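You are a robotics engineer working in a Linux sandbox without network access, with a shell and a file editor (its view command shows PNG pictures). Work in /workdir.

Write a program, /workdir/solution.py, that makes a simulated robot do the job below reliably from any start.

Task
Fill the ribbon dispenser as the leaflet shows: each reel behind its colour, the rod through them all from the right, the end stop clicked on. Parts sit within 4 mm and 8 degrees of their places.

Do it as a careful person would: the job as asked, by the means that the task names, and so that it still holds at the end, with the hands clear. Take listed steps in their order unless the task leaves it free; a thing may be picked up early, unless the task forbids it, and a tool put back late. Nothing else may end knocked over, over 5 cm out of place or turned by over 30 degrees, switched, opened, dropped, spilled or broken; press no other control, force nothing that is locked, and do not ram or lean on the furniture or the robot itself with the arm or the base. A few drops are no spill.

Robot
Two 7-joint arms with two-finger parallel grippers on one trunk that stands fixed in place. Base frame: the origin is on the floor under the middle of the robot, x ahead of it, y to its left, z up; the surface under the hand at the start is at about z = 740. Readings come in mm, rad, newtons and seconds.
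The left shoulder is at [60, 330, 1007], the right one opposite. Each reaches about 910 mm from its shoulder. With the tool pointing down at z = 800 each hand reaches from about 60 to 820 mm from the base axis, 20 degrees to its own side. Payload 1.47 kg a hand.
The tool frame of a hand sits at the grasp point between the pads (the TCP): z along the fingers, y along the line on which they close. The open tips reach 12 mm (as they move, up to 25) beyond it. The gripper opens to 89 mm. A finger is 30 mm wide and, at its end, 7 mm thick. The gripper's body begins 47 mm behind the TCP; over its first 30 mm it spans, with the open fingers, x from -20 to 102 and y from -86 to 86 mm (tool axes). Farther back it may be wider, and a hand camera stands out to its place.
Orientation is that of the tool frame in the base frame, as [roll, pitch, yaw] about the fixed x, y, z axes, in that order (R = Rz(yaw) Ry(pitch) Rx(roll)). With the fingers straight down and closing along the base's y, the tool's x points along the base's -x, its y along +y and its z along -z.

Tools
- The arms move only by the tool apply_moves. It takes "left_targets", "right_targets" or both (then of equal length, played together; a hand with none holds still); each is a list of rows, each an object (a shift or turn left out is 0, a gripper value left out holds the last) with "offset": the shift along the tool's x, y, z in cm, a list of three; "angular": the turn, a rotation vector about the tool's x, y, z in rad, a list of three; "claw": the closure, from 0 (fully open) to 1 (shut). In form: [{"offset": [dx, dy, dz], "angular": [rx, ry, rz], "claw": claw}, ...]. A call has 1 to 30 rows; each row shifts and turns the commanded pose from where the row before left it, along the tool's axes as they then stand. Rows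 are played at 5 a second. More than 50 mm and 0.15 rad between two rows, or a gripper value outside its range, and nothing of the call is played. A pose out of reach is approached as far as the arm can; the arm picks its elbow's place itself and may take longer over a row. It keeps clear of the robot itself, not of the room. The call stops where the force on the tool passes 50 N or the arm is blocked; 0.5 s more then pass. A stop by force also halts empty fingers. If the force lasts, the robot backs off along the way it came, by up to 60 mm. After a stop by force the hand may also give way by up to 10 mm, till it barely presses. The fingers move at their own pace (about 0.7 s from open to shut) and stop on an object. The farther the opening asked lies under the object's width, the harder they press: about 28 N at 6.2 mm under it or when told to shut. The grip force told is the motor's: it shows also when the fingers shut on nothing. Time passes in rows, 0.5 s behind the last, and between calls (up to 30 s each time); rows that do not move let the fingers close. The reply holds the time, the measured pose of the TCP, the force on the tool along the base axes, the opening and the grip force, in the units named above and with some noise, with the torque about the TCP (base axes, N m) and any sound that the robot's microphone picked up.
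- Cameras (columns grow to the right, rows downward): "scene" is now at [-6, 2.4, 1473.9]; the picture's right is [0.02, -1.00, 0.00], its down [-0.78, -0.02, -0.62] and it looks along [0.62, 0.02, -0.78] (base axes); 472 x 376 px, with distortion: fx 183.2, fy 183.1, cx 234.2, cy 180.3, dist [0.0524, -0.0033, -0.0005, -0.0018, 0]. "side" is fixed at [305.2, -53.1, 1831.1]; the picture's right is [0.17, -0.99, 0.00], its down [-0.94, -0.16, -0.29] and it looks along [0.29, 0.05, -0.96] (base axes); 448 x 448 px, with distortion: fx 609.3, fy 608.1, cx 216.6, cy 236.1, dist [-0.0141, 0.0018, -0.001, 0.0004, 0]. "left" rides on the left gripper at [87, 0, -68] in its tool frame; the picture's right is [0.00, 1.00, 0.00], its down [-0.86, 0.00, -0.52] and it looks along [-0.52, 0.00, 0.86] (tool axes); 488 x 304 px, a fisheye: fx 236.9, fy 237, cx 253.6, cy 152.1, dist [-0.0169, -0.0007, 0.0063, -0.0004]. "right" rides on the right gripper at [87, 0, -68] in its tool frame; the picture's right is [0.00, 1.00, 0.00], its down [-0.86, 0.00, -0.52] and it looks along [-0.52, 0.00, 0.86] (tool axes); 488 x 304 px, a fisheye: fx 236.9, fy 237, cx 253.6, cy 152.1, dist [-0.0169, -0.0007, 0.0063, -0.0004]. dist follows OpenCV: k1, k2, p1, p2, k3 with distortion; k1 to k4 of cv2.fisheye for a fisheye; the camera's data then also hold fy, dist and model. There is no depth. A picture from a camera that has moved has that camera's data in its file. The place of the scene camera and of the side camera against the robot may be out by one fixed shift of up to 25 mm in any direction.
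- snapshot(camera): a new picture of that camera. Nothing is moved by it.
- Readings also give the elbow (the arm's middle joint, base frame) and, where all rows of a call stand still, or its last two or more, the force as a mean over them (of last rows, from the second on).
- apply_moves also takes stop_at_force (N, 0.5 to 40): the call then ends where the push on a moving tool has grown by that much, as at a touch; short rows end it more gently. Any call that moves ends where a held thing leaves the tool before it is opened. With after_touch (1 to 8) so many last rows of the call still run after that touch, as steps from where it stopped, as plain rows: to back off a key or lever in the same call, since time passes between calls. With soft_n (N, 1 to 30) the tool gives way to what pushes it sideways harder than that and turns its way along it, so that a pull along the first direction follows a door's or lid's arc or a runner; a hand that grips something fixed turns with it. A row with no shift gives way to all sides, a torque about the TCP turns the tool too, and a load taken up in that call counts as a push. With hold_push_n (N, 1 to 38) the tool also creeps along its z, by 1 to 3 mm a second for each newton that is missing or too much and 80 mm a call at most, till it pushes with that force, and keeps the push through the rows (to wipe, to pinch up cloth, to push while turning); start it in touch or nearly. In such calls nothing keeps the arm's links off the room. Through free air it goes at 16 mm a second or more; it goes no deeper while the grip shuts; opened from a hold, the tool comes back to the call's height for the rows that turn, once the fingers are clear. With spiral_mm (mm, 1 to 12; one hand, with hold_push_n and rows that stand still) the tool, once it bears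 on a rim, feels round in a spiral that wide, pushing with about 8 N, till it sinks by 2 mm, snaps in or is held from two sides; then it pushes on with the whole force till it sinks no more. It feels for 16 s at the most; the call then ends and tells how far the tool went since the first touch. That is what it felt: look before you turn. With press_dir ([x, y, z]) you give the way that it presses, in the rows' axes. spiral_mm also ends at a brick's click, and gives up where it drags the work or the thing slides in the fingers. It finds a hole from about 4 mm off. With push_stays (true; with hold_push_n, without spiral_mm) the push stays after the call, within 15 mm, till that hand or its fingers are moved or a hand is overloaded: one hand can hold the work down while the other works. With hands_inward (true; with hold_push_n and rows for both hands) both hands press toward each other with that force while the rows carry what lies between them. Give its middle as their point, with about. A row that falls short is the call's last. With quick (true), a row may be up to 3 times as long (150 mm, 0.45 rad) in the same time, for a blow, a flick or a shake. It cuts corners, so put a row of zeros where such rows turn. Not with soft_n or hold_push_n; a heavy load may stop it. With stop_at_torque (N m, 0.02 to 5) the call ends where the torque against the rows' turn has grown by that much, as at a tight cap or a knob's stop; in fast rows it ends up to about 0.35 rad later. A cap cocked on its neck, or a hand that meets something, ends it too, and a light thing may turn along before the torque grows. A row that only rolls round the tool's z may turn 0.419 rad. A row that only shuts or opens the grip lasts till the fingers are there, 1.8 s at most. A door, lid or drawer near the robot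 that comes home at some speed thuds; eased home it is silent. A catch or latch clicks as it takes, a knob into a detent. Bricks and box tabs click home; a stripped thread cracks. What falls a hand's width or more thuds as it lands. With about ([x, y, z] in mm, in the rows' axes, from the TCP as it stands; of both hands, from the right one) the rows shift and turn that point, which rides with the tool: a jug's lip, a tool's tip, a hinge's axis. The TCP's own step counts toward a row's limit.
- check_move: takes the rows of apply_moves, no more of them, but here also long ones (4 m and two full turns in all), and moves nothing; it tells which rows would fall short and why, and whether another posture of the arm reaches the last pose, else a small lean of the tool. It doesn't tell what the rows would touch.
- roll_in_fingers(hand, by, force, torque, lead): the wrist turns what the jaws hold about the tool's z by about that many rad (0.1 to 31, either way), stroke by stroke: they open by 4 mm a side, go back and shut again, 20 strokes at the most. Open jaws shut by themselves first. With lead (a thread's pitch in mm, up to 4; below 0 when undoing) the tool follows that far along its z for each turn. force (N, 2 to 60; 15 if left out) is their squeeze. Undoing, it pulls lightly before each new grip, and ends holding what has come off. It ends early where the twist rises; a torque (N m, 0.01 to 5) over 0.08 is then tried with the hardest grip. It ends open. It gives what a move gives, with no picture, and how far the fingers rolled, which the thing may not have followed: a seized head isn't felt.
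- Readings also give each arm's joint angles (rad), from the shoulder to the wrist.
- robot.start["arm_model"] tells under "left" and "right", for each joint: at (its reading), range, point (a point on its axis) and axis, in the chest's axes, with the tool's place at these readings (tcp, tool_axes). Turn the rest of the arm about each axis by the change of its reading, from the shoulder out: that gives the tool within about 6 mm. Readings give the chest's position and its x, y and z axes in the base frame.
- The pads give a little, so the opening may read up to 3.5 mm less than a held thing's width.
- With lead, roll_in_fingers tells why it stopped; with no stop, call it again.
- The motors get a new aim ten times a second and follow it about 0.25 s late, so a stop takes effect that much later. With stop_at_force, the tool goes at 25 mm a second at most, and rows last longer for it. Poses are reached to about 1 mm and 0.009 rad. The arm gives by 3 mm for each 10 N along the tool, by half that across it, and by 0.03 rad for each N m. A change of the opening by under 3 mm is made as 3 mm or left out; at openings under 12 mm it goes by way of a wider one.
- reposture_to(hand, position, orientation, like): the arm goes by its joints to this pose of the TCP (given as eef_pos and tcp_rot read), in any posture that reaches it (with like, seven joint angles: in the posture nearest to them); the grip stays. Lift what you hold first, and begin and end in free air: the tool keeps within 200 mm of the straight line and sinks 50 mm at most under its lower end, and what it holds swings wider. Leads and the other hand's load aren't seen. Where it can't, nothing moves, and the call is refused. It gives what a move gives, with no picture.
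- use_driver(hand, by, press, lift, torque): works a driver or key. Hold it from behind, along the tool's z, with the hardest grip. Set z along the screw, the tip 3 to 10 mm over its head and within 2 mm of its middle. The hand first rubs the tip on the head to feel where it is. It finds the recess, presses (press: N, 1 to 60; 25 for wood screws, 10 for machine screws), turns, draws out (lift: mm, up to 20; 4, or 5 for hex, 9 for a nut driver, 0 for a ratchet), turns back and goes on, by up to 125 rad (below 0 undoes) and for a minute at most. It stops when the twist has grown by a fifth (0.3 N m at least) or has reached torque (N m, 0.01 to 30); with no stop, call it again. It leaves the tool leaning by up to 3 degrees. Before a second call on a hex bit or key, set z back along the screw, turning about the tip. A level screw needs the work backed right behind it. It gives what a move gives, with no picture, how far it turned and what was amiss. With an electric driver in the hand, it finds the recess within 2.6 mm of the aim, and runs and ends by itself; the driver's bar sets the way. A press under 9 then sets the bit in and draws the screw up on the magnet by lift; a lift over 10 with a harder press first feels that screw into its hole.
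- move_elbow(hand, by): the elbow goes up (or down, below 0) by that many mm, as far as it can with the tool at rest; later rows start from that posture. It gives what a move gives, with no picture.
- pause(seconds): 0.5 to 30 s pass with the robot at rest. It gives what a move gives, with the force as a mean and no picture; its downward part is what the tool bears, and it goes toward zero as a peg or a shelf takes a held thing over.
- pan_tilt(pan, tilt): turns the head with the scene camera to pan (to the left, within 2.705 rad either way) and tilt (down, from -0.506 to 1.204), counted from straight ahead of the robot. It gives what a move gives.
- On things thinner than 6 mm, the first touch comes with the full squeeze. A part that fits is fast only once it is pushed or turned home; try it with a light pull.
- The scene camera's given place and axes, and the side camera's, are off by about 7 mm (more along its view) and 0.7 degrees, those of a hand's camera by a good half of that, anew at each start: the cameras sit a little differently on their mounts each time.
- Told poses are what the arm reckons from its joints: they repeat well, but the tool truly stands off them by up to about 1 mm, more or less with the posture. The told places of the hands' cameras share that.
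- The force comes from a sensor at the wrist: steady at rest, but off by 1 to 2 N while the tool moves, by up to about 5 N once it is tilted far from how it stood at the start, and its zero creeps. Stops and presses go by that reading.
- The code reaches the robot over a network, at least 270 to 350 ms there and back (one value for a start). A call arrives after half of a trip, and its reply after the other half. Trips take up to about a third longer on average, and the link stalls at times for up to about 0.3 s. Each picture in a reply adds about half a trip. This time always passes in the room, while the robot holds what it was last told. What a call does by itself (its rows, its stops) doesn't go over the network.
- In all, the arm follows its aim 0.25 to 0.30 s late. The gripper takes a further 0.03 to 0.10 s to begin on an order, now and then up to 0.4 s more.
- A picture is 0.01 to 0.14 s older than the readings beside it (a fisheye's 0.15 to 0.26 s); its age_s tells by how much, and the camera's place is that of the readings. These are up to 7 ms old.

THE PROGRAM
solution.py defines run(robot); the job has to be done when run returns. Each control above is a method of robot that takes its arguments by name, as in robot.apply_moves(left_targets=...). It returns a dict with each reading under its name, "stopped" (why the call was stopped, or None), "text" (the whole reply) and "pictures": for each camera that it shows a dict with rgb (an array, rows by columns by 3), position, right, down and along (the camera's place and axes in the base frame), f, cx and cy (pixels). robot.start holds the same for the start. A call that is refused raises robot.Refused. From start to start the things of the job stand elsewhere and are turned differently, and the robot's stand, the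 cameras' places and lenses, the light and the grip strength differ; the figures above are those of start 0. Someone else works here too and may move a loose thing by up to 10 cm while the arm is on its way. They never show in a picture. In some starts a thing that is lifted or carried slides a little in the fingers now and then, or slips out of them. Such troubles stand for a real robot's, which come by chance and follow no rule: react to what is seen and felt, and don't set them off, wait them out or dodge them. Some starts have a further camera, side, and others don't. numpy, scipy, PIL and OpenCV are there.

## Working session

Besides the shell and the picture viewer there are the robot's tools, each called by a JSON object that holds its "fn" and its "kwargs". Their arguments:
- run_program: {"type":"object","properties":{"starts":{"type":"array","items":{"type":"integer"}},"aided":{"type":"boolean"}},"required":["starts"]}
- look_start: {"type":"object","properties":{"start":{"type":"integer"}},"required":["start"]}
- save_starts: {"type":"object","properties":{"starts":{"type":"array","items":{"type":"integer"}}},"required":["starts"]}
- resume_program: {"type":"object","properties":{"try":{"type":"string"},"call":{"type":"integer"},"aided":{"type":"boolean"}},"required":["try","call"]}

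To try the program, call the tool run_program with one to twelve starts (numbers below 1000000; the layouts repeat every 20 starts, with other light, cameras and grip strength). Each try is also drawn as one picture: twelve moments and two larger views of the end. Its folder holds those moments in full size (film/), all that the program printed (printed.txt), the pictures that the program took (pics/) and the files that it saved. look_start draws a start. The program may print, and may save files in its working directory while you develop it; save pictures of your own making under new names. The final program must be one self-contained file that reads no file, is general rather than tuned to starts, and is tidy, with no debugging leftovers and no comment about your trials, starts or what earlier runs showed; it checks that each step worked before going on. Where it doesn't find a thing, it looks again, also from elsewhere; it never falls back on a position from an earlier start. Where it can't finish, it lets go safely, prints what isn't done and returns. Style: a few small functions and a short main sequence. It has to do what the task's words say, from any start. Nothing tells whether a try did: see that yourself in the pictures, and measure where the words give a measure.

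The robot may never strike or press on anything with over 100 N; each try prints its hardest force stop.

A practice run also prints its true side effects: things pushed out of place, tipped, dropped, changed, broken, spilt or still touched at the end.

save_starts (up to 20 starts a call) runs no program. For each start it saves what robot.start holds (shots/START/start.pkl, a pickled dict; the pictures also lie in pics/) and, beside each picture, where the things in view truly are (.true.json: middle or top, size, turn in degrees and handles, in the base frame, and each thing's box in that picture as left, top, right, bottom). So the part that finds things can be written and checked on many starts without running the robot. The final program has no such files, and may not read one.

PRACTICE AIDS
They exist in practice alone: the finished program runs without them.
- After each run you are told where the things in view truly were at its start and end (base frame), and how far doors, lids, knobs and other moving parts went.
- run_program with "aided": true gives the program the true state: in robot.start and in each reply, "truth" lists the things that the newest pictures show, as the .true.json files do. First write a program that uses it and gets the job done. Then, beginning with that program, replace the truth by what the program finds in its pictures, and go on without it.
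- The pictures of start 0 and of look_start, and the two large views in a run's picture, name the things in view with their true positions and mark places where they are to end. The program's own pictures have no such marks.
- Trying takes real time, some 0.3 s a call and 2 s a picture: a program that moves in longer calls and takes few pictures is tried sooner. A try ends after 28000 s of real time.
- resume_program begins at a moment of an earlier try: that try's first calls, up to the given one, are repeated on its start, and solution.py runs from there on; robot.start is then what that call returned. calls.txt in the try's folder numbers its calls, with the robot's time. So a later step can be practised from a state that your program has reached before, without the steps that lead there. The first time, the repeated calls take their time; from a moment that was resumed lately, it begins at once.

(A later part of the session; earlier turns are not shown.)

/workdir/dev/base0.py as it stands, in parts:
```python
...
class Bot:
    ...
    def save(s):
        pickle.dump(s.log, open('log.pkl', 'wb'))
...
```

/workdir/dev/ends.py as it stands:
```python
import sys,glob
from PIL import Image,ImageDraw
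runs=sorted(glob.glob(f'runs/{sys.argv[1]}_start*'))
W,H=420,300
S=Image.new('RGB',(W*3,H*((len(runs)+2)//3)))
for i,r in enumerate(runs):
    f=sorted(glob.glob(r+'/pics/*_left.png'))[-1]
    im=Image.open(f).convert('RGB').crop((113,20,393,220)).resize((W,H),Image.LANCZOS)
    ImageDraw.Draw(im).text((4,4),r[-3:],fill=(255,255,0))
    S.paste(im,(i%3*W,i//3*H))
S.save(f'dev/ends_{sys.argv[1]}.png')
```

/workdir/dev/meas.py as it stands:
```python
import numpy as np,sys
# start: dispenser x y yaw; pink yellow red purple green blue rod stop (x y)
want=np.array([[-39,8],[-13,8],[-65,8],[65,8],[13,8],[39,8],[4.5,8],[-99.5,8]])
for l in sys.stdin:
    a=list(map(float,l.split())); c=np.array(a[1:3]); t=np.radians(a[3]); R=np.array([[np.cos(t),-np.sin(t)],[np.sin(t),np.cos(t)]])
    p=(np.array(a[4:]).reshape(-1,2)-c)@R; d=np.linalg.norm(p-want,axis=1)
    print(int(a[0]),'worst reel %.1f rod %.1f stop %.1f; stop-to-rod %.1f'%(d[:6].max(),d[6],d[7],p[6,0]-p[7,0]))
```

View /workdir/dev/leaf_a.png

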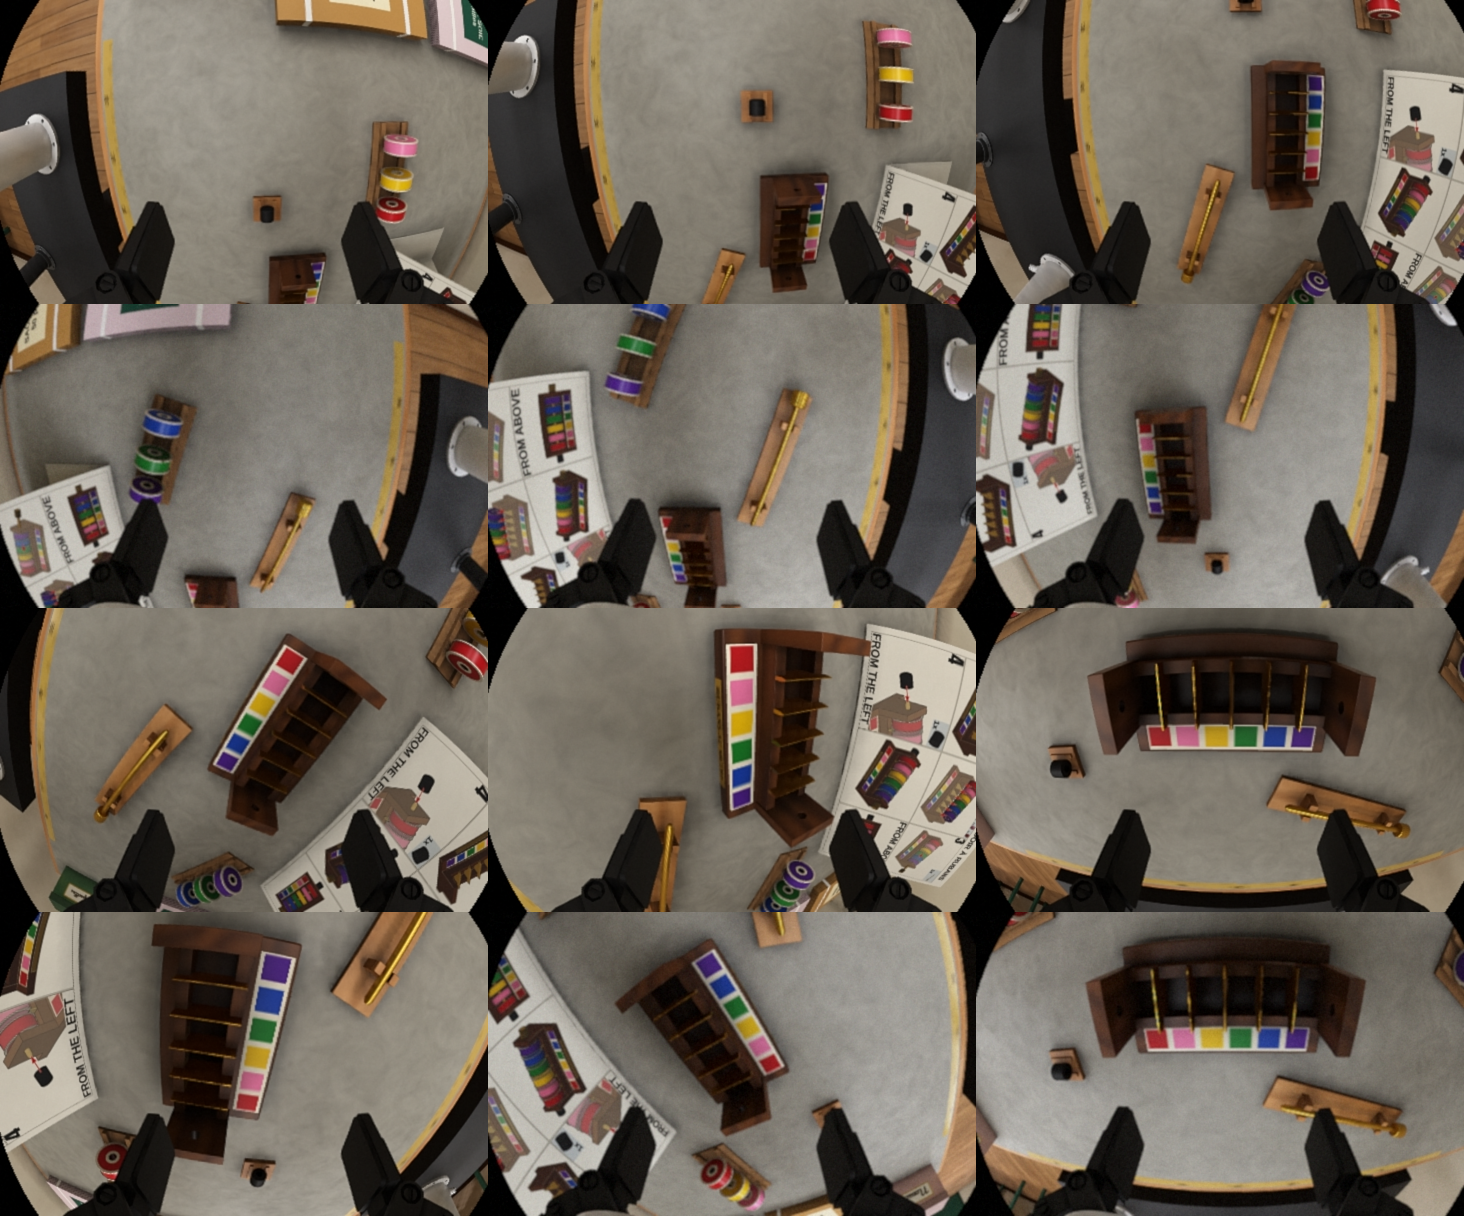

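{"fn": "run_program", "kwargs": {"starts": [172,173,174,175,176,177,178,179,180,181,182,183], "aided": false}}

```text
start 172: the program ran to its end; ended at 535 s after 276 calls; force stops 0; side effects: none; picture: runs/030_start172/film.png
truly, at the start (base frame, mm): ribbon dispenser middle [569.0, 55.0, 780.0], turned 9.0 degrees; pink satin reel middle [685.0, 390.0, 775.0], turned 79.0 degrees; yellow satin reel middle [674.0, 336.0, 775.0], turned 79.0 degrees; red satin reel middle [664.0, 282.0, 775.0], turned 79.0 degrees; purple satin reel middle [723.0, -100.0, 775.0], turned 61.0 degrees; green satin reel middle [697.0, -148.0, 775.0], turned 61.0 degrees; blue satin reel middle [671.0, -197.0, 775.0], turned 62.0 degrees; dispenser rod middle [467.0, -225.0, 768.0], turned -29.0 degrees; end stop middle [566.0, 287.0, 759.0], turned 153.0 degrees; cap rest middle [567.0, 286.0, 746.0], turned -116.0 degrees; rod rest middle [469.0, -219.0, 755.0], turned -119.0 degrees; reel holder middle [674.0, 336.0, 746.0], turned -101.0 degrees
truly, at the end (base frame, mm): ribbon dispenser middle [508.0, 17.0, 780.0], turned -90.0 degrees; pink satin reel middle [516.0, 55.0, 798.0], turned 180.0 degrees; yellow satin reel middle [516.0, 28.0, 798.0], turned 180.0 degrees; red satin reel middle [516.0, 81.0, 798.0], turned 180.0 degrees; purple satin reel middle [516.0, -47.0, 798.0], turned 180.0 degrees; green satin reel middle [516.0, 4.0, 798.0], turned 180.0 degrees; blue satin reel middle [516.0, -22.0, 798.0], turned 180.0 degrees; dispenser rod middle [516.0, 11.0, 799.0], turned 0.0 degrees; end stop middle [516.0, 116.0, 799.0], turned 180.0 degrees; cap rest middle [567.0, 287.0, 746.0], turned -116.0 degrees; rod rest middle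 [469.0, -219.0, 755.0], turned -119.0 degrees; reel holder middle [673.0, 336.0, 746.0], turned -101.0 degrees; tissue paper pack middle [645.0, -560.0, 752.0], turned -93.0 degrees; notions box middle [380.0, -622.0, 800.0], turned 180.0 degrees; reel holder middle [695.0, -147.0, 746.0], turned -118.0 degrees; paper bag pack middle [645.0, 660.0, 755.0], turned -88.0 degrees
The dispenser is filled.

start 173: the program ran to its end; ended at 558 s after 291 calls; force stops 0; side effects: none; picture: runs/030_start173/film.png
truly, at the start (base frame, mm): ribbon dispenser middle [609.0, 43.0, 780.0], turned -33.0 degrees; pink satin reel middle [644.0, 340.0, 775.0], turned 73.0 degrees; yellow satin reel middle [628.0, 287.0, 775.0], turned 73.0 degrees; red satin reel middle [612.0, 235.0, 775.0], turned 74.0 degrees; purple satin reel middle [645.0, -239.0, 775.0], turned 87.0 degrees; green satin reel middle [642.0, -294.0, 775.0], turned 87.0 degrees; blue satin reel middle [640.0, -349.0, 775.0], turned 87.0 degrees; dispenser rod middle [534.0, -223.0, 768.0], turned 3.0 degrees; end stop middle [435.0, 79.0, 759.0], turned -141.0 degrees; rod rest middle [533.0, -217.0, 755.0], turned -87.0 degrees; reel holder middle [642.0, -294.0, 746.0], turned -93.0 degrees; cap rest middle [435.0, 79.0, 746.0], turned -51.0 degrees; reel holder middle [628.0, 287.0, 746.0], turned -107.0 degrees
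truly, at the end (base frame, mm): ribbon dispenser middle [581.0, 17.0, 780.0], turned -90.0 degrees; pink satin reel middle [588.0, 56.0, 798.0], turned 0.0 degrees; yellow satin reel middle [588.0, 30.0, 798.0], turned 0.0 degrees; red satin reel middle [588.0, 84.0, 798.0], turned 0.0 degrees; purple satin reel middle [588.0, -47.0, 798.0], turned 180.0 degrees; green satin reel middle [588.0, 5.0, 798.0], turned 180.0 degrees; blue satin reel middle [588.0, -21.0, 798.0], turned 180.0 degrees; dispenser rod middle [588.0, 12.0, 799.0], turned 0.0 degrees; end stop middle [588.0, 117.0, 799.0], turned -180.0 degrees; rod rest middle [533.0, -217.0, 755.0], turned -88.0 degrees; reel holder middle [628.0, 287.0, 746.0], turned -107.0 degrees; reel holder middle [641.0, -294.0, 746.0], turned -93.0 degrees; cap rest middle [433.0, 78.0, 746.0], turned -50.0 degrees; paper bag pack middle [645.0, 610.0, 755.0], turned -88.0 degrees; tissue paper pack middle [645.0, -610.0, 752.0], turned -93.0 degrees; notions box middle [380.0, 672.0, 800.0], turned 0.0 degrees
Trouble: the dispenser is no longer where it was.
The dispenser is filled.

start 174: the program ran to its end; ended at 512 s after 273 calls; force stops 0; side effects: none; picture: runs/030_start174/film.png
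truly, at the start (base frame, mm): ribbon dispenser middle [551.0, 129.0, 780.0], turned 142.0 degrees; pink satin reel middle [627.0, 458.0, 775.0], turned 52.0 degrees; yellow satin reel middle [593.0, 415.0, 775.0], turned 52.0 degrees; red satin reel middle [559.0, 371.0, 775.0], turned 52.0 degrees; purple satin reel middle [556.0, -23.0, 775.0], turned 72.0 degrees; green satin reel middle [539.0, -75.0, 775.0], turned 72.0 degrees; blue satin reel middle [522.0, -127.0, 775.0], turned 72.0 degrees; dispenser rod middle [366.0, -97.0, 768.0], turned 14.0 degrees; end stop middle [422.0, 370.0, 759.0], turned -174.0 degrees; cap rest middle [423.0, 370.0, 746.0], turned -84.0 degrees; reel holder middle [593.0, 415.0, 746.0], turned -128.0 degrees; rod rest middle [363.0, -92.0, 755.0], turned -76.0 degrees; reel holder middle [539.0, -75.0, 746.0], turned -108.0 degrees; paper bag pack middle [595.0, 760.0, 755.0], turned -88.0 degrees
truly, at the end (base frame, mm): ribbon dispenser middle [460.0, 110.0, 780.0], turned -90.0 degrees; pink satin reel middle [468.0, 149.0, 798.0], turned 0.0 degrees; yellow satin reel middle [468.0, 121.0, 798.0], turned 179.0 degrees; red satin reel middle [468.0, 176.0, 798.0], turned 0.0 degrees; purple satin reel middle [467.0, 45.0, 798.0], turned 0.0 degrees; green satin reel middle [467.0, 97.0, 798.0], turned 0.0 degrees; blue satin reel middle [467.0, 70.0, 798.0], turned 0.0 degrees; dispenser rod middle [468.0, 104.0, 799.0], turned 0.0 degrees; end stop middle [469.0, 209.0, 799.0], turned 179.0 degrees; cap rest middle [423.0, 370.0, 746.0], turned -84.0 degrees; reel holder middle [595.0, 413.0, 746.0], turned -127.0 degrees; tissue paper pack middle [595.0, -460.0, 752.0], turned -93.0 degrees; notions box middle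 [330.0, -522.0, 800.0], turned 180.0 degrees; reel holder middle [540.0, -76.0, 746.0], turned -108.0 degrees; rod rest middle [364.0, -92.0, 755.0], turned -75.0 degrees
The dispenser is filled.

start 175: the program ran to its end; ended at 541 s after 276 calls; force stops 0; side effects: none; picture: runs/030_start175/film.png
truly, at the start (base frame, mm): ribbon dispenser middle [666.0, 118.0, 780.0], turned 41.0 degrees; pink satin reel middle [712.0, 435.0, 775.0], turned 64.0 degrees; yellow satin reel middle [687.0, 385.0, 775.0], turned 64.0 degrees; red satin reel middle [663.0, 336.0, 775.0], turned 64.0 degrees; purple satin reel middle [707.0, -64.0, 775.0], turned 101.0 degrees; green satin reel middle [718.0, -118.0, 775.0], turned 101.0 degrees; blue satin reel middle [728.0, -172.0, 775.0], turned 101.0 degrees; dispenser rod middle [626.0, -176.0, 768.0], turned -2.0 degrees; end stop middle [527.0, 267.0, 759.0], turned -165.0 degrees; notions box middle [430.0, 772.0, 800.0], turned 0.0 degrees; rod rest middle [626.0, -170.0, 755.0], turned -92.0 degrees; reel holder middle [718.0, -118.0, 746.0], turned -79.0 degrees
truly, at the end (base frame, mm): ribbon dispenser middle [509.0, 22.0, 780.0], turned -90.0 degrees; pink satin reel middle [516.0, 62.0, 798.0], turned -180.0 degrees; yellow satin reel middle [516.0, 36.0, 798.0], turned 0.0 degrees; red satin reel middle [516.0, 88.0, 798.0], turned 0.0 degrees; purple satin reel middle [516.0, -42.0, 798.0], turned -180.0 degrees; green satin reel middle [516.0, 10.0, 798.0], turned -180.0 degrees; blue satin reel middle [516.0, -18.0, 798.0], turned -180.0 degrees; dispenser rod middle [516.0, 16.0, 799.0], turned 0.0 degrees; end stop middle [516.0, 121.0, 799.0], turned -180.0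 degrees; cap rest middle [526.0, 267.0, 746.0], turned -74.0 degrees; notions box middle [430.0, -572.0, 800.0], turned 180.0 degrees; reel holder middle [687.0, 386.0, 746.0], turned -116.0 degrees; rod rest middle [626.0, -170.0, 755.0], turned -92.0 degrees; tissue paper pack middle [695.0, -510.0, 752.0], turned -93.0 degrees; reel holder middle [718.0, -118.0, 746.0], turned -79.0 degrees
The dispenser is filled.

start 176: the program ran to its end; ended at 519 s after 276 calls; force stops 0; side effects: none; picture: runs/030_start176/film.png
truly, at the start (base frame, mm): ribbon dispenser middle [546.0, -88.0, 780.0], turned 155.0 degrees; pink satin reel middle [614.0, 239.0, 775.0], turned 90.0 degrees; yellow satin reel middle [615.0, 184.0, 775.0], turned 91.0 degrees; red satin reel middle [615.0, 129.0, 775.0], turned 91.0 degrees; purple satin reel middle [773.0, -271.0, 775.0], turned 57.0 degrees; green satin reel middle [743.0, -317.0, 775.0], turned 57.0 degrees; blue satin reel middle [712.0, -363.0, 775.0], turned 57.0 degrees; dispenser rod middle [463.0, -319.0, 768.0], turned 33.0 degrees; end stop middle [449.0, 140.0, 759.0], turned -167.0 degrees; notions box middle [380.0, -722.0, 800.0], turned 180.0 degrees; notions box middle [380.0, 622.0, 800.0], turned 0.0 degrees; paper bag pack middle [645.0, 560.0, 755.0], turned -88.0 degrees; tissue paper pack middle [645.0, -660.0, 752.0], turned -93.0 degrees
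truly, at the end (base frame, mm): ribbon dispenser middle [497.0, -5.0, 780.0], turned -90.0 degrees; pink satin reel middle [505.0, 34.0, 798.0], turned 180.0 degrees; yellow satin reel middle [505.0, 8.0, 798.0], turned 180.0 degrees; red satin reel middle [505.0, 60.0, 798.0], turned 180.0 degrees; purple satin reel middle [505.0, -69.0, 798.0], turned 180.0 degrees; green satin reel middle [505.0, -18.0, 798.0], turned 180.0 degrees; blue satin reel middle [505.0, -44.0, 798.0], turned 180.0 degrees; dispenser rod middle [505.0, -11.0, 799.0], turned 0.0 degrees; end stop middle [504.0, 95.0, 799.0], turned -180.0 degrees; rod rest middle [460.0, -315.0, 755.0], turned -57.0 degrees; reel holder middle [612.0, 184.0, 746.0], turned -90.0 degrees; cap rest middle [447.0, 140.0, 746.0], turned -77.0 degrees; reel holder middle [741.0, -316.0, 746.0], turned -124.0 degrees; paper bag pack middle [645.0, 560.0, 755.0], turned -88.0 degrees; notions box middle [380.0, 622.0, 800.0], turned 0.0 degrees; tissue paper pack middle [645.0, -660.0, 752.0], turned -93.0 degrees
The dispenser is filled.

start 177: the program ran to its end; ended at 566 s after 286 calls; force stops 0; side effects: none; picture: runs/030_start177/film.png
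truly, at the start (base frame, mm): ribbon dispenser middle [580.0, 100.0, 780.0], turned 123.0 degrees; pink satin reel middle [664.0, 454.0, 775.0], turned 70.0 degrees; yellow satin reel middle [645.0, 402.0, 775.0], turned 70.0 degrees; red satin reel middle [626.0, 350.0, 775.0], turned 70.0 degrees; purple satin reel middle [698.0, -64.0, 775.0], turned 106.0 degrees; green satin reel middle [713.0, -117.0, 775.0], turned 106.0 degrees; blue satin reel middle [729.0, -170.0, 775.0], turned 106.0 degrees; dispenser rod middle [514.0, -160.0, 768.0], turned 11.0 degrees; end stop middle [442.0, 290.0, 759.0], turned -168.0 degrees; notions box middle [380.0, -572.0, 800.0], turned 180.0 degrees; notions box middle [380.0, 772.0, 800.0], turned 0.0 degrees; tissue paper pack middle [645.0, -510.0, 752.0], turned -93.0 degrees
truly, at the end (base frame, mm): ribbon dispenser middle [520.0, 79.0, 780.0], turned -90.0 degrees; pink satin reel middle [527.0, 119.0, 798.0], turned 0.0 degrees; yellow satin reel middle [527.0, 93.0, 798.0], turned 0.0 degrees; red satin reel middle [528.0, 146.0, 798.0], turned 0.0 degrees; purple satin reel middle [527.0, 15.0, 798.0], turned 180.0 degrees; green satin reel middle [527.0, 66.0, 798.0], turned 180.0 degrees; blue satin reel middle [527.0, 40.0, 798.0], turned 180.0 degrees; dispenser rod middle [527.0, 73.0, 799.0], turned 0.0 degrees; end stop middle [527.0, 179.0, 799.0], turned 180.0 degrees; cap rest middle [443.0, 290.0, 746.0], turned -78.0 degrees; reel holder middle [646.0, 402.0, 746.0], turned -110.0 degrees; rod rest middle [512.0, -154.0, 755.0], turned -79.0 degrees; notions box middle [380.0, -572.0, 800.0], turned 180.0 degrees; tissue paper pack middle [645.0, -510.0, 752.0], turned -93.0 degrees; reel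 holder middle [714.0, -117.0, 746.0], turned -74.0 degrees
The dispenser is filled.

start 178: the program ran to its end; ended at 535 s after 274 calls; force stops 0; side effects: none; picture: runs/030_start178/film.png
truly, at the start (base frame, mm): ribbon dispenser middle [637.0, -5.0, 780.0], turned 131.0 degrees; pink satin reel middle [646.0, 320.0, 775.0], turned 113.0 degrees; yellow satin reel middle [668.0, 270.0, 775.0], turned 113.0 degrees; red satin reel middle [689.0, 219.0, 775.0], turned 113.0 degrees; purple satin reel middle [682.0, -176.0, 775.0], turned 109.0 degrees; green satin reel middle [700.0, -228.0, 775.0], turned 109.0 degrees; blue satin reel middle [719.0, -280.0, 775.0], turned 110.0 degrees; dispenser rod middle [461.0, -129.0, 768.0], turned -4.0 degrees; end stop middle [430.0, 87.0, 759.0], turned 164.0 degrees; cap rest middle [431.0, 87.0, 746.0], turned -105.0 degrees; rod rest middle [461.0, -124.0, 755.0], turned -93.0 degrees; reel holder middle [668.0, 270.0, 746.0], turned -67.0 degrees; reel holder middle [700.0, -228.0, 746.0], turned -71.0 degrees
truly, at the end (base frame, mm): ribbon dispenser middle [581.0, -13.0, 780.0], turned -90.0 degrees; pink satin reel middle [588.0, 27.0, 798.0], turned 0.0 degrees; yellow satin reel middle [588.0, 1.0, 798.0], turned 180.0 degrees; red satin reel middle [588.0, 53.0, 798.0], turned 180.0 degrees; purple satin reel middle [588.0, -78.0, 798.0], turned 180.0 degrees; green satin reel middle [588.0, -26.0, 798.0], turned 180.0 degrees; blue satin reel middle [588.0, -51.0, 798.0], turned 180.0 degrees; dispenser rod middle [589.0, -19.0, 799.0], turned 0.0 degrees; end stop middle [589.0, 87.0, 799.0], turned -180.0 degrees; reel holder middle [667.0, 270.0, 746.0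], turned -67.0 degrees; rod rest middle [461.0, -124.0, 755.0], turned -94.0 degrees; reel holder middle [700.0, -228.0, 746.0], turned -71.0 degrees; cap rest middle [431.0, 87.0, 746.0], turned -105.0 degrees; paper bag pack middle [645.0, 610.0, 755.0], turned -88.0 degrees; tissue paper pack middle [645.0, -610.0, 752.0], turned -93.0 degrees; notions box middle [380.0, 672.0, 800.0], turned 0.0 degrees
The dispenser is filled.

start 179: the program ran to its end; ended at 527 s after 274 calls; force stops 0; side effects: none; picture: runs/030_start179/film.png
truly, at the start (base frame, mm): ribbon dispenser middle [667.0, 0.0, 780.0], turned -118.0 degrees; pink satin reel middle [624.0, 324.0, 775.0], turned 99.0 degrees; yellow satin reel middle [633.0, 270.0, 775.0], turned 100.0 degrees; red satin reel middle [642.0, 215.0, 775.0], turned 100.0 degrees; purple satin reel middle [692.0, -200.0, 775.0], turned 81.0 degrees; green satin reel middle [683.0, -254.0, 775.0], turned 81.0 degrees; blue satin reel middle [674.0, -308.0, 775.0], turned 81.0 degrees; dispenser rod middle [572.0, -311.0, 768.0], turned -2.0 degrees; end stop middle [478.0, 128.0, 759.0], turned -155.0 degrees; cap rest middle [479.0, 129.0, 746.0], turned -65.0 degrees; notions box middle [380.0, -672.0, 800.0], turned 180.0 degrees; reel holder middle [633.0, 270.0, 746.0], turned -80.0 degrees; tissue paper pack middle [645.0, -610.0, 752.0], turned -93.0 degrees
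truly, at the end (base frame, mm): ribbon dispenser middle [521.0, -14.0, 780.0], turned -90.0 degrees; pink satin reel middle [529.0, 26.0, 798.0], turned 180.0 degrees; yellow satin reel middle [529.0, -2.0, 798.0], turned 180.0 degrees; red satin reel middle [529.0, 52.0, 798.0], turned 180.0 degrees; purple satin reel middle [529.0, -78.0, 798.0], turned 180.0 degrees; green satin reel middle [529.0, -26.0, 798.0], turned 180.0 degrees; blue satin reel middle [529.0, -53.0, 798.0], turned 0.0 degrees; dispenser rod middle [528.0, -20.0, 799.0], turned 0.0 degrees; end stop middle [528.0, 86.0, 799.0], turned 180.0 degrees; rod rest middle [571.0, -305.0, 755.0], turned -92.0 degrees; reel holder middle [632.0, 269.0, 746.0], turned -80.0 degrees; reel holder middle [684.0, -254.0, 746.0], turned -99.0 degrees; cap rest middle [479.0, 129.0, 746.0], turned -65.0 degrees; paper bag pack middle [645.0, 610.0, 755.0], turned -88.0 degrees; tissue paper pack middle [645.0, -610.0, 752.0], turned -93.0 degrees; notions box middle [380.0, -672.0, 800.0], turned 180.0 degrees
The dispenser is filled.

start 180: the program ran to its end; ended at 572 s after 300 calls; force stops 0; side effects: none; picture: runs/030_start180/film.png
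truly, at the start (base frame, mm): ribbon dispenser middle [623.0, 28.0, 780.0], turned -15.0 degrees; pink satin reel middle [655.0, 303.0, 775.0], turned 58.0 degrees; yellow satin reel middle [626.0, 256.0, 775.0], turned 58.0 degrees; red satin reel middle [597.0, 209.0, 775.0], turned 58.0 degrees; purple satin reel middle [651.0, -145.0, 775.0], turned 86.0 degrees; green satin reel middle [647.0, -200.0, 775.0], turned 86.0 degrees; blue satin reel middle [643.0, -255.0, 775.0], turned 86.0 degrees; dispenser rod middle [418.0, -178.0, 768.0], turned -14.0 degrees; end stop middle [464.0, 134.0, 759.0], turned -178.0 degrees; rod rest middle [419.0, -172.0, 755.0], turned -104.0 degrees; cap rest middle [465.0, 134.0, 746.0], turned -87.0 degrees; reel holder middle [647.0, -200.0, 746.0], turned -94.0 degrees; reel holder middle [626.0, 256.0, 746.0], turned -122.0 degrees
truly, at the end (base frame, mm): ribbon dispenser middle [545.0, -82.0, 780.0], turned -89.0 degrees; pink satin reel middle [551.0, -41.0, 798.0], turned 1.0 degrees; yellow satin reel middle [552.0, -69.0, 798.0], turned -179.0 degrees; red satin reel middle [551.0, -17.0, 798.0], turned -179.0 degrees; purple satin reel middle [553.0, -146.0, 798.0], turned 1.0 degrees; green satin reel middle [552.0, -94.0, 798.0], turned 1.0 degrees; blue satin reel middle [553.0, -120.0, 798.0], turned -179.0 degrees; dispenser rod middle [552.0, -88.0, 799.0], turned 1.0 degrees; end stop middle [551.0, 18.0, 799.0], turned -179.0 degrees; reel holder middle [628.0, 255.0, 746.0], turned -122.0 degrees; rod rest middle [419.0, -172.0, 755.0], turned -104.0 degrees; reel holder middle [649.0, -200.0, 746.0], turned -94.0 degrees; cap rest middle [466.0, 134.0, 746.0], turned -87.0 degrees; tissue paper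 pack middle [595.0, -560.0, 752.0], turned -93.0 degrees; notions box middle [330.0, -622.0, 800.0], turned 180.0 degrees; paper bag pack middle [595.0, 660.0, 755.0], turned -88.0 degrees
Trouble: the left camera does not see the strip steadily.
The dispenser is filled.

start 181: the program ran to its end; ended at 523 s after 273 calls; force stops 0; side effects: none; picture: runs/030_start181/film.png
truly, at the start (base frame, mm): ribbon dispenser middle [629.0, -1.0, 780.0], turned -33.0 degrees; pink satin reel middle [672.0, 296.0, 775.0], turned 54.0 degrees; yellow satin reel middle [640.0, 251.0, 775.0], turned 54.0 degrees; red satin reel middle [609.0, 207.0, 775.0], turned 55.0 degrees; purple satin reel middle [597.0, -179.0, 775.0], turned 126.0 degrees; green satin reel middle [629.0, -223.0, 775.0], turned 126.0 degrees; blue satin reel middle [661.0, -268.0, 775.0], turned 126.0 degrees; dispenser rod middle [477.0, -291.0, 768.0], turned -10.0 degrees; end stop middle [425.0, 84.0, 759.0], turned 179.0 degrees; cap rest middle [426.0, 84.0, 746.0], turned -90.0 degrees; rod rest middle [477.0, -285.0, 755.0], turned -100.0 degrees; reel holder middle [629.0, -223.0, 746.0], turned -54.0 degrees; reel holder middle [640.0, 251.0, 746.0], turned -126.0 degrees
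truly, at the end (base frame, mm): ribbon dispenser middle [581.0, 4.0, 780.0], turned -90.0 degrees; pink satin reel middle [588.0, 43.0, 798.0], turned -180.0 degrees; yellow satin reel middle [589.0, 17.0, 798.0], turned -180.0 degrees; red satin reel middle [588.0, 70.0, 798.0], turned -180.0 degrees; purple satin reel middle [589.0, -60.0, 798.0], turned 0.0 degrees; green satin reel middle [589.0, -8.0, 798.0], turned 0.0 degrees; blue satin reel middle [589.0, -35.0, 798.0], turned 0.0 degrees; dispenser rod middle [588.0, -1.0, 799.0], turned 1.0 degrees; end stop middle [587.0, 104.0, 799.0], turned -179.0 degrees; rod rest middle [478.0, -285.0, 755.0], turned -100.0 degrees; reel holder middle [639.0, 253.0, 746.0], turned -126.0 degrees; reel holder middle [630.0, -223.0, 746.0], turned -55.0 degrees; cap rest middle [426.0, 84.0, 746.0], turned -90.0 degrees; paper bag pack middle [645.0, 610.0, 755.0], turned -88.0 degrees; tissue paper pack middle [645.0, -610.0, 752.0], turned -93.0 degrees; notions box middle [380.0, 672.0, 800.0], turned 0.0 degrees
The dispenser is filled.

start 182: the program ran to its end; ended at 548 s after 285 calls; force stops 0; side effects: none; picture: runs/030_start182/film.png
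truly, at the start (base frame, mm): ribbon dispenser middle [641.0, -78.0, 780.0], turned 175.0 degrees; pink satin reel middle [635.0, 295.0, 775.0], turned 119.0 degrees; yellow satin reel middle [662.0, 247.0, 775.0], turned 119.0 degrees; red satin reel middle [689.0, 199.0, 775.0], turned 119.0 degrees; purple satin reel middle [566.0, -228.0, 775.0], turned 60.0 degrees; green satin reel middle [539.0, -276.0, 775.0], turned 60.0 degrees; blue satin reel middle [512.0, -323.0, 775.0], turned 60.0 degrees; dispenser rod middle [409.0, -218.0, 768.0], turned 4.0 degrees; end stop middle [501.0, 106.0, 759.0], turned -146.0 degrees; reel holder middle [539.0, -276.0, 746.0], turned -120.0 degrees; rod rest middle [408.0, -213.0, 755.0], turned -86.0 degrees; cap rest middle [502.0, 106.0, 746.0], turned -55.0 degrees; tissue paper pack middle [645.0, -660.0, 752.0], turned -93.0 degrees; reel holder middle [662.0, 247.0, 746.0], turned -61.0 degrees; notions box middle [380.0, -722.0, 800.0], turned 180.0 degrees
truly, at the end (base frame, mm): ribbon dispenser middle [520.0, -29.0, 780.0], turned -91.0 degrees; pink satin reel middle [527.0, 9.0, 798.0], turned -1.0 degrees; yellow satin reel middle [527.0, -16.0, 798.0], turned -1.0 degrees; red satin reel middle [528.0, 36.0, 798.0], turned 179.0 degrees; purple satin reel middle [527.0, -94.0, 798.0], turned 179.0 degrees; green satin reel middle [527.0, -41.0, 798.0], turned 179.0 degrees; blue satin reel middle [527.0, -67.0, 798.0], turned 179.0 degrees; dispenser rod middle [527.0, -34.0, 799.0], turned -1.0 degrees; end stop middle [528.0, 71.0, 799.0], turned 179.0 degrees; reel holder middle [538.0, -276.0, 746.0], turned -120.0 degrees; rod rest middle [408.0, -213.0, 755.0], turned -86.0 degrees; reel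 holder middle [663.0, 247.0, 746.0], turned -61.0 degrees; cap rest middle [502.0, 106.0, 746.0], turned -55.0 degrees; paper bag pack middle [645.0, 560.0, 755.0], turned -88.0 degrees; notions box middle [380.0, 622.0, 800.0], turned 0.0 degrees; tissue paper pack middle [645.0, -660.0, 752.0], turned -93.0 degrees
The dispenser is filled.

start 183: the program ran to its end; ended at 510 s after 278 calls; force stops 0; side effects: none; picture: runs/030_start183/film.png
truly, at the start (base frame, mm): ribbon dispenser middle [500.0, 55.0, 780.0], turned -169.0 degrees; pink satin reel middle [602.0, 320.0, 775.0], turned 110.0 degrees; yellow satin reel middle [621.0, 268.0, 775.0], turned 110.0 degrees; red satin reel middle [640.0, 217.0, 775.0], turned 111.0 degrees; purple satin reel middle [630.0, -125.0, 775.0], turned 98.0 degrees; green satin reel middle [638.0, -179.0, 775.0], turned 98.0 degrees; blue satin reel middle [647.0, -233.0, 775.0], turned 99.0 degrees; dispenser rod middle [441.0, -150.0, 768.0], turned 14.0 degrees; end stop middle [475.0, 195.0, 759.0], turned -149.0 degrees; notions box middle [380.0, -672.0, 800.0], turned -180.0 degrees; notions box middle [380.0, 672.0, 800.0], turned 0.0 degrees; tissue paper pack middle [645.0, -610.0, 752.0], turned -93.0 degrees
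truly, at the end (base frame, mm): ribbon dispenser middle [532.0, 25.0, 780.0], turned -90.0 degrees; pink satin reel middle [539.0, 64.0, 798.0], turned 0.0 degrees; yellow satin reel middle [539.0, 37.0, 798.0], turned 0.0 degrees; red satin reel middle [539.0, 89.0, 798.0], turned 180.0 degrees; purple satin reel middle [540.0, -39.0, 798.0], turned 0.0 degrees; green satin reel middle [540.0, 12.0, 798.0], turned 0.0 degrees; blue satin reel middle [540.0, -14.0, 798.0], turned 0.0 degrees; dispenser rod middle [540.0, 19.0, 799.0], turned 0.0 degrees; end stop middle [539.0, 124.0, 799.0], turned -180.0 degrees; reel holder middle [623.0, 269.0, 746.0], turned -70.0 degrees; cap rest middle [476.0, 195.0, 746.0], turned -58.0 degrees; rod rest middle [440.0, -144.0, 755.0], turned -76.0 degrees; reel holder middle [640.0, -179.0, 746.0], turned -82.0 degrees; paper bag pack middle [645.0, 610.0, 755.0], turned -88.0 degrees; tissue paper pack middle [645.0, -610.0, 752.0], turned -93.0 degrees; notions box middle [380.0, 672.0, 800.0], turned 0.0 degrees
The dispenser is filled.
```

```bash
cd /workdir && python3 dev/meas.py <<'E'
172 508 17 -90 516 55 516 28 516 81 516 -47 516 4 516 -22 516 11 516 116
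173 581 17 -90 588 56 588 30 588 84 588 -47 588 5 588 -21 588 12 588 117
174 460 110 -90 468 149 468 121 468 176 467 45 467 97 467 70 468 104 469 209
175 509 22 -90 516 62 516 36 516 88 516 -42 516 10 516 -18 516 16 516 121
176 497 -5 -90 505 34 505 8 505 60 505 -69 505 -18 505 -44 505 -11 504 95
177 520 79 -90 527 119 527 93 528 146 527 15 527 66 527 40 527 73 527 179
178 581 -13 -90 588 27 588 1 588 53 588 -78 588 -26 588 -51 589 -19 589 87
179 521 -14 -90 529 26 529 -2 529 52 529 -78 529 -26 529 -53 528 -20 528 86
180 545 -82 -89 551 -41 552 -69 551 -17 553 -146 552 -94 553 -120 552 -88 551 18
181 581 4 -90 588 43 589 17 588 70 589 -60 589 -8 589 -35 588 -1 587 104
182 520 -29 -91 527 9 527 -16 528 36 527 -94 527 -41 527 -67 527 -34 528 71
183 532 25 -90 539 64 539 37 539 89 540 -39 540 12 540 -14 540 19 539 124
E
python3 dev/ends.py 030; cmp solution.py runs/030_start183/solution.py && echo same
for s in 029_start167 029_start169 030_start173 030_start180; do echo $s; ls runs/$s/pics | grep png | sed -n 5,40p | tr '\n' ' '; echo; done
```

```text
172 worst reel 2.0 rod 1.5 stop 0.5; stop-to-rod 105.0
173 worst reel 2.2 rod 1.1 stop 1.1; stop-to-rod 105.0
174 worst reel 2.0 rod 1.5 stop 1.1; stop-to-rod 105.0
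175 worst reel 1.4 rod 1.8 stop 1.1; stop-to-rod 105.0
176 worst reel 1.0 rod 1.5 stop 1.1; stop-to-rod 106.0
177 worst reel 2.0 rod 1.8 stop 1.1; stop-to-rod 106.0
178 worst reel 1.4 rod 1.5 stop 0.5; stop-to-rod 106.0
179 worst reel 1.0 rod 1.8 stop 1.1; stop-to-rod 106.0
180 worst reel 2.3 rod 2.0 stop 0.5; stop-to-rod 106.0
181 worst reel 1.4 rod 1.1 stop 2.1; stop-to-rod 105.0
182 worst reel 1.9 rod 1.0 stop 1.9; stop-to-rod 105.0
183 worst reel 1.4 rod 1.5 stop 1.1; stop-to-rod 105.0
same
029_start167
006_left.png 008_left.png 011_left.png 015_right.png 017_right.png 020_right.png 024_right.png 027_right.png 031_left.png 033_left.png 036_left.png 039_right.png 042_right.png 045_right.png 049_left.png 051_left.png 053_left.png 056_left.png 059_left.png 062_left.png 064_left.png 068_right.png 070_right.png 073_right.png 075_right.png 078_right.png 080_right.png 083_right.png 087_left.png 089_left.png 094_left.png 097_left.png 102_left.png 104_left.png 109_left.png 111_left.png 
029_start169
005_left.png 008_left.png 010_left.png 014_right.png 016_right.png 019_right.png 023_left.png 025_left.png 030_left.png 034_left.png 038_left.png 040_left.png 043_left.png 047_right.png 049_right.png 052_right.png 056_left.png 058_left.png 062_left.png 071_left.png 075_left.png 077_left.png 079_left.png 082_left.png 084_left.png 087_left.png 089_left.png 093_right.png 095_right.png 098_right.png 100_right.png 102_right.png 105_right.png 107_right.png 111_left.png 113_left.png 
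030_start173
006_left.png 008_left.png 011_left.png 015_right.png 017_right.png 020_right.png 024_left.png 027_left.png 031_left.png 033_left.png 036_left.png 040_right.png 042_right.png 045_right.png 050_right.png 054_right.png 057_right.png 066_right.png 070_left.png 072_left.png 075_left.png 077_left.png 080_left.png 082_left.png 085_left.png 089_right.png 091_right.png 093_right.png 095_right.png 098_right.png 101_right.png 103_right.png 107_left.png 109_left.png 111_left.png 115_left.png 
030_start180
006_left.png 008_left.png 011_left.png 015_right.png 017_right.png 020_right.png 024_left.png 027_left.png 031_left.png 041_left.png 045_left.png 048_left.png 050_left.png 053_left.png 055_left.png 058_left.png 060_left.png 064_left.png 067_left.png 069_left.png 071_left.png 074_left.png 076_left.png 079_left.png 083_left.png 085_left.png 088_left.png 091_right.png 094_right.png 096_right.png 100_right.png 102_right.png 104_right.png 106_right.png 109_right.png 111_right.png 
```

View /workdir/dev/ends_030.png

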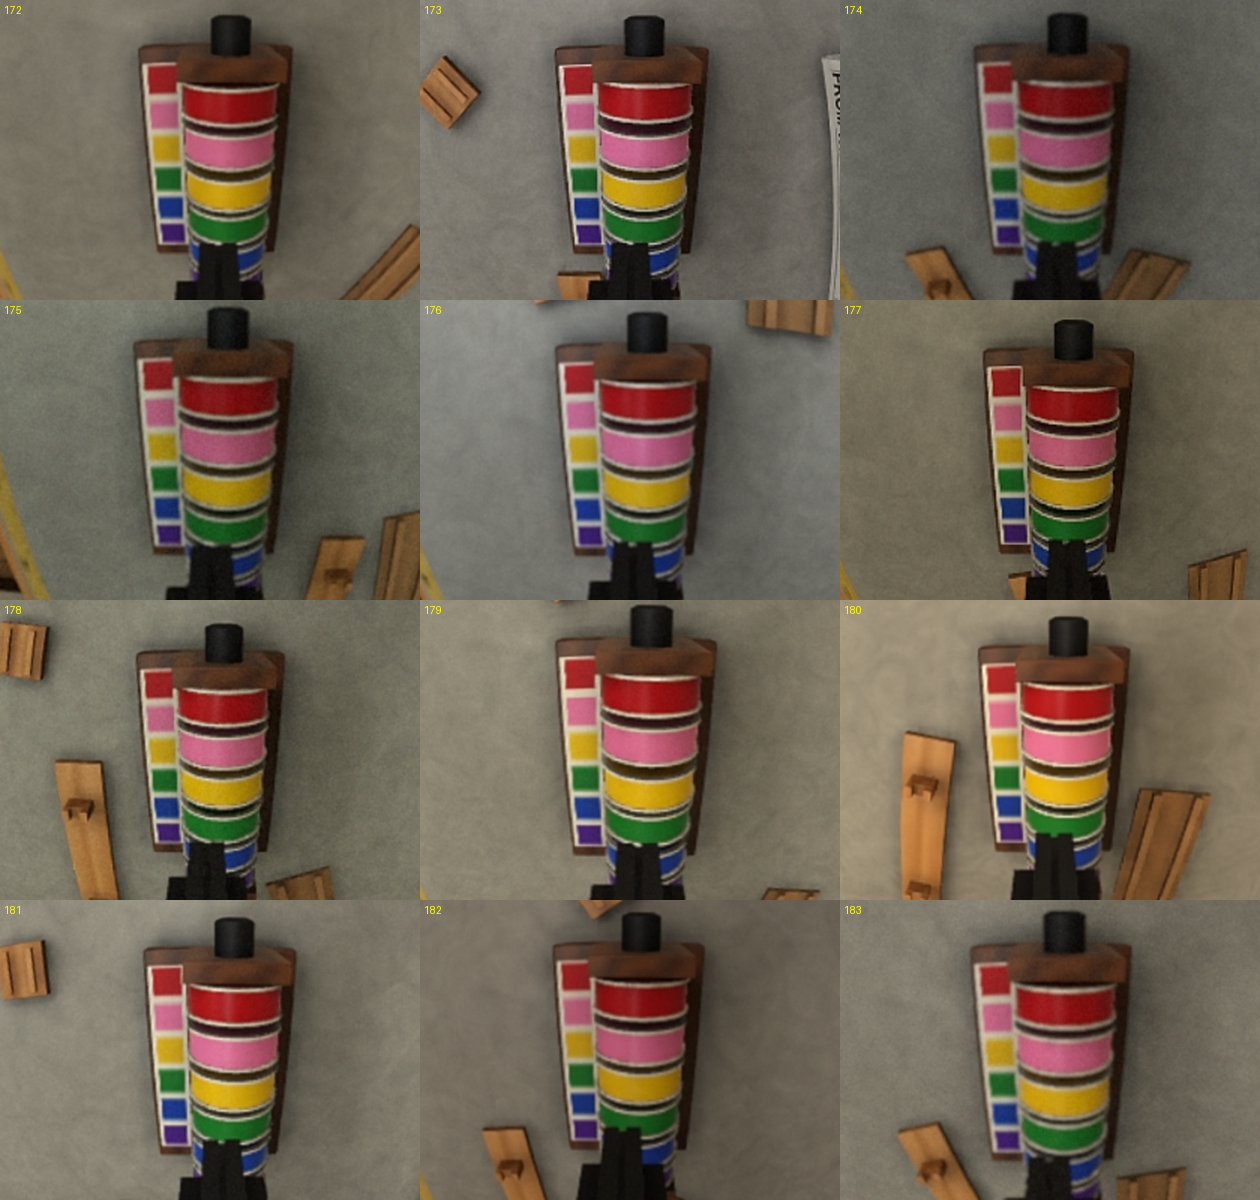

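```bash
cd /workdir && python3 - <<'E'
from PIL import Image,ImageDraw
rows={'029_start167':['020_right','024_right','027_right','045_right'],
'029_start169':['023_left','025_left','030_left','034_left'],
'030_start173':['024_left','027_left','036_left','050_right'],
'030_start180':['045_left','048_left','050_left','053_left']}
S=Image.new('RGB',(4*400,4*250))
for j,(r,ns) in enumerate(rows.items()):
    for i,n in enumerate(ns):
        im=Image.open(f'runs/{r}/pics/{n}.png').convert('RGB').resize((400,250))
        ImageDraw.Draw(im).text((4,4),r[-3:]+' '+n,fill=(255,255,0))
        S.paste(im,(i*400,j*250))
S.save('dev/troubles.png')
E
python3 - <<'E'
import glob,json,re,numpy as np
for r in sorted(glob.glob('/workdir/runs/029_start*')+glob.glob('/workdir/runs/030_start*')):
    fs=sorted(glob.glob(r+'/pics/*.png'))
    seq=[f.split('_')[-1][0] for f in fs if not f.split('/')[-1].startswith('000')]
    s=''.join(seq)
    print(r[-3:],' '.join(f'{m.group(0)[0]}{len(m.group(0))}' for m in re.finditer(r'l+|r+',s)))
E
```

```text
160 l3 r3 l11 r7 l19 r19 l1 r3 l12
161 l3 r7 l7 r7 l19 r19 l1 r3 l12
162 l3 r7 l7 r7 l19 r19 l1 r3 l12
163 l3 r3 l11 r7 l19 r19 l1 r3 l12
164 l3 r3 l11 r7 l19 r19 l1 r3 l14
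165 l3 r3 l11 r7 l19 r20 l1 r3 l12
166 l3 r7 l7 r7 l19 r19 l1 r3 l12
167 l3 r5 l3 r3 l7 r7 l19 r19 l1 r3 l12
168 l3 r3 l7 r7 l19 r19 l1 r3 l14
169 l3 r3 l7 r3 l11 r7 l19 r19 l1 r3 l13
170 l3 r7 l7 r7 l19 r19 l1 r3 l12
171 l3 r3 l11 r7 l19 r20 l1 r3 l16
172 l3 r3 l11 r7 l20 r19 l1 r3 l12
173 l3 r3 l5 r7 l7 r7 l19 r19 l1 r3 l12
174 l3 r3 l11 r7 l19 r19 l1 r3 l13
175 l3 r3 l11 r7 l19 r19 l1 r3 l12
176 l3 r7 l7 r7 l19 r19 l1 r3 l12
177 l3 r3 l11 r7 l19 r19 l1 r3 l16
178 l3 r7 l7 r7 l19 r19 l1 r3 l12
179 l3 r3 l11 r7 l20 r19 l1 r3 l12
180 l3 r3 l21 r10 l19 r19 l1 r3 l12
181 l3 r3 l11 r7 l19 r19 l1 r3 l13
182 l3 r7 l7 r7 l19 r20 l1 r3 l12
183 l3 r3 l11 r7 l19 r19 l1 r3 l12
```

View /workdir/dev/troubles.png

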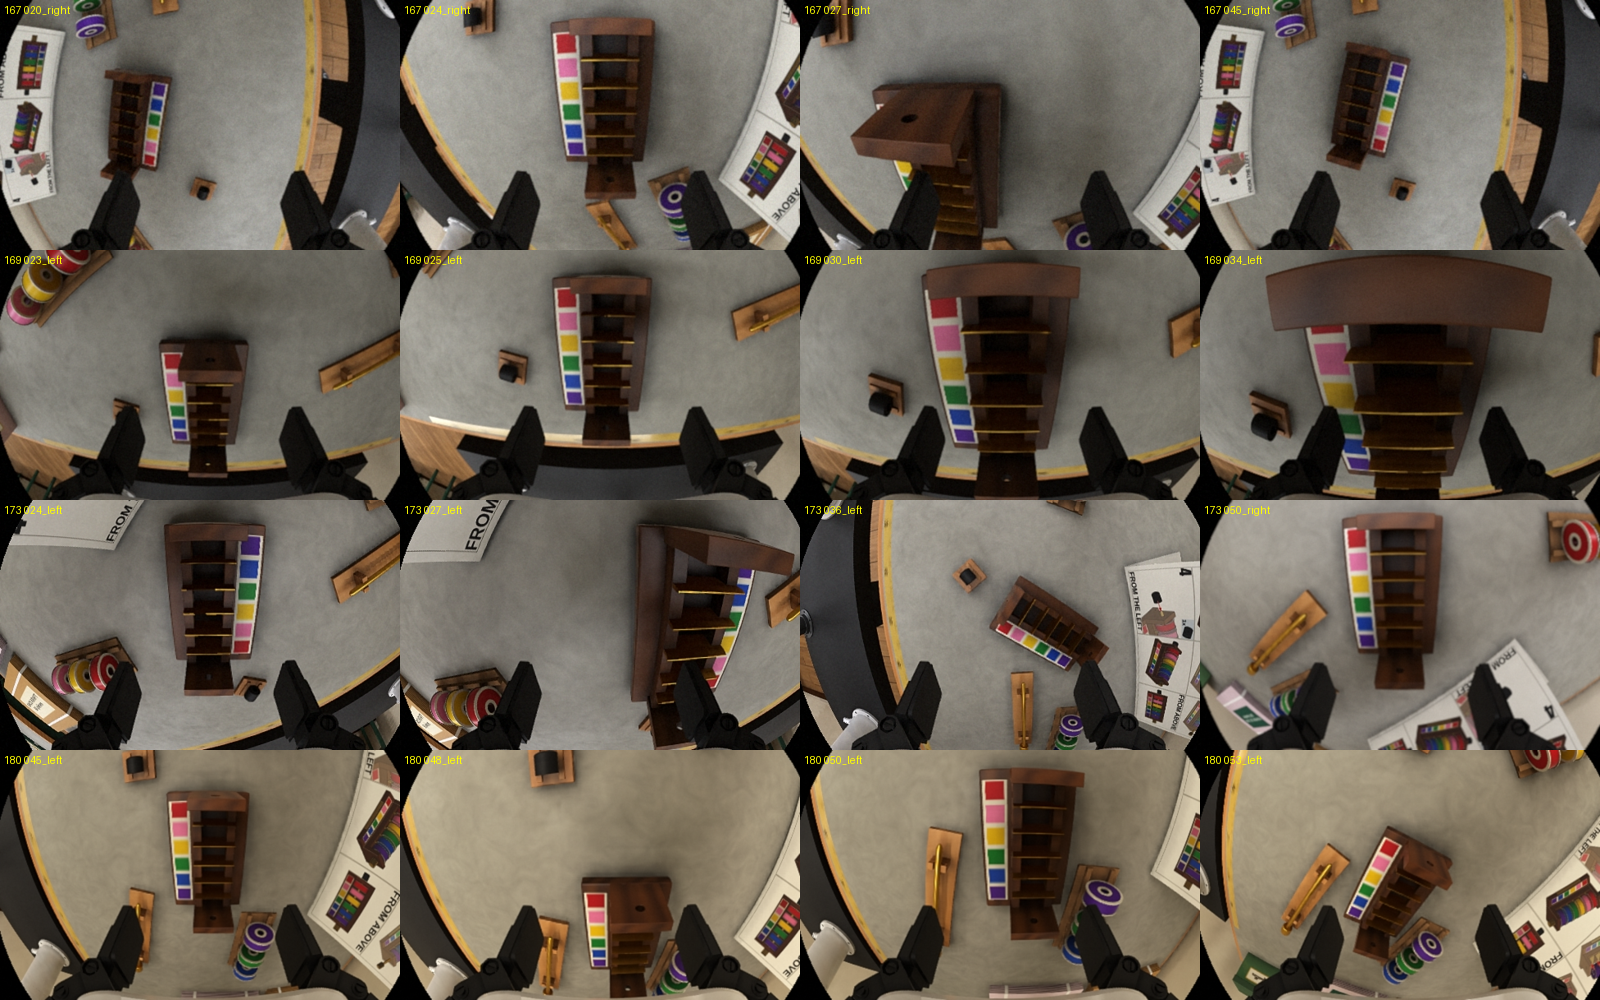

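```bash
cd /workdir && python3 - <<'E'
import glob
from PIL import Image,ImageDraw
runs={'029_start164':14,'029_start168':14,'029_start171':16,'030_start177':16}
W,H=150,190
S=Image.new('RGB',(W*11,H*4))
for j,(r,n) in enumerate(runs.items()):
    fs=sorted(glob.glob(f'runs/{r}/pics/*_left.png'))[-n:]
    for i,f in enumerate(fs[5:]):
        im=Image.open(f).convert('RGB').crop((153,30,353,284)).resize((W,H),Image.LANCZOS)
        ImageDraw.Draw(im).text((2,2),r[-3:]+' '+f.split('/')[-1][:3],fill=(255,255,0))
        S.paste(im,(i*W,j*H))
S.save('dev/retries.png')
E
```

```text
(no output)
```

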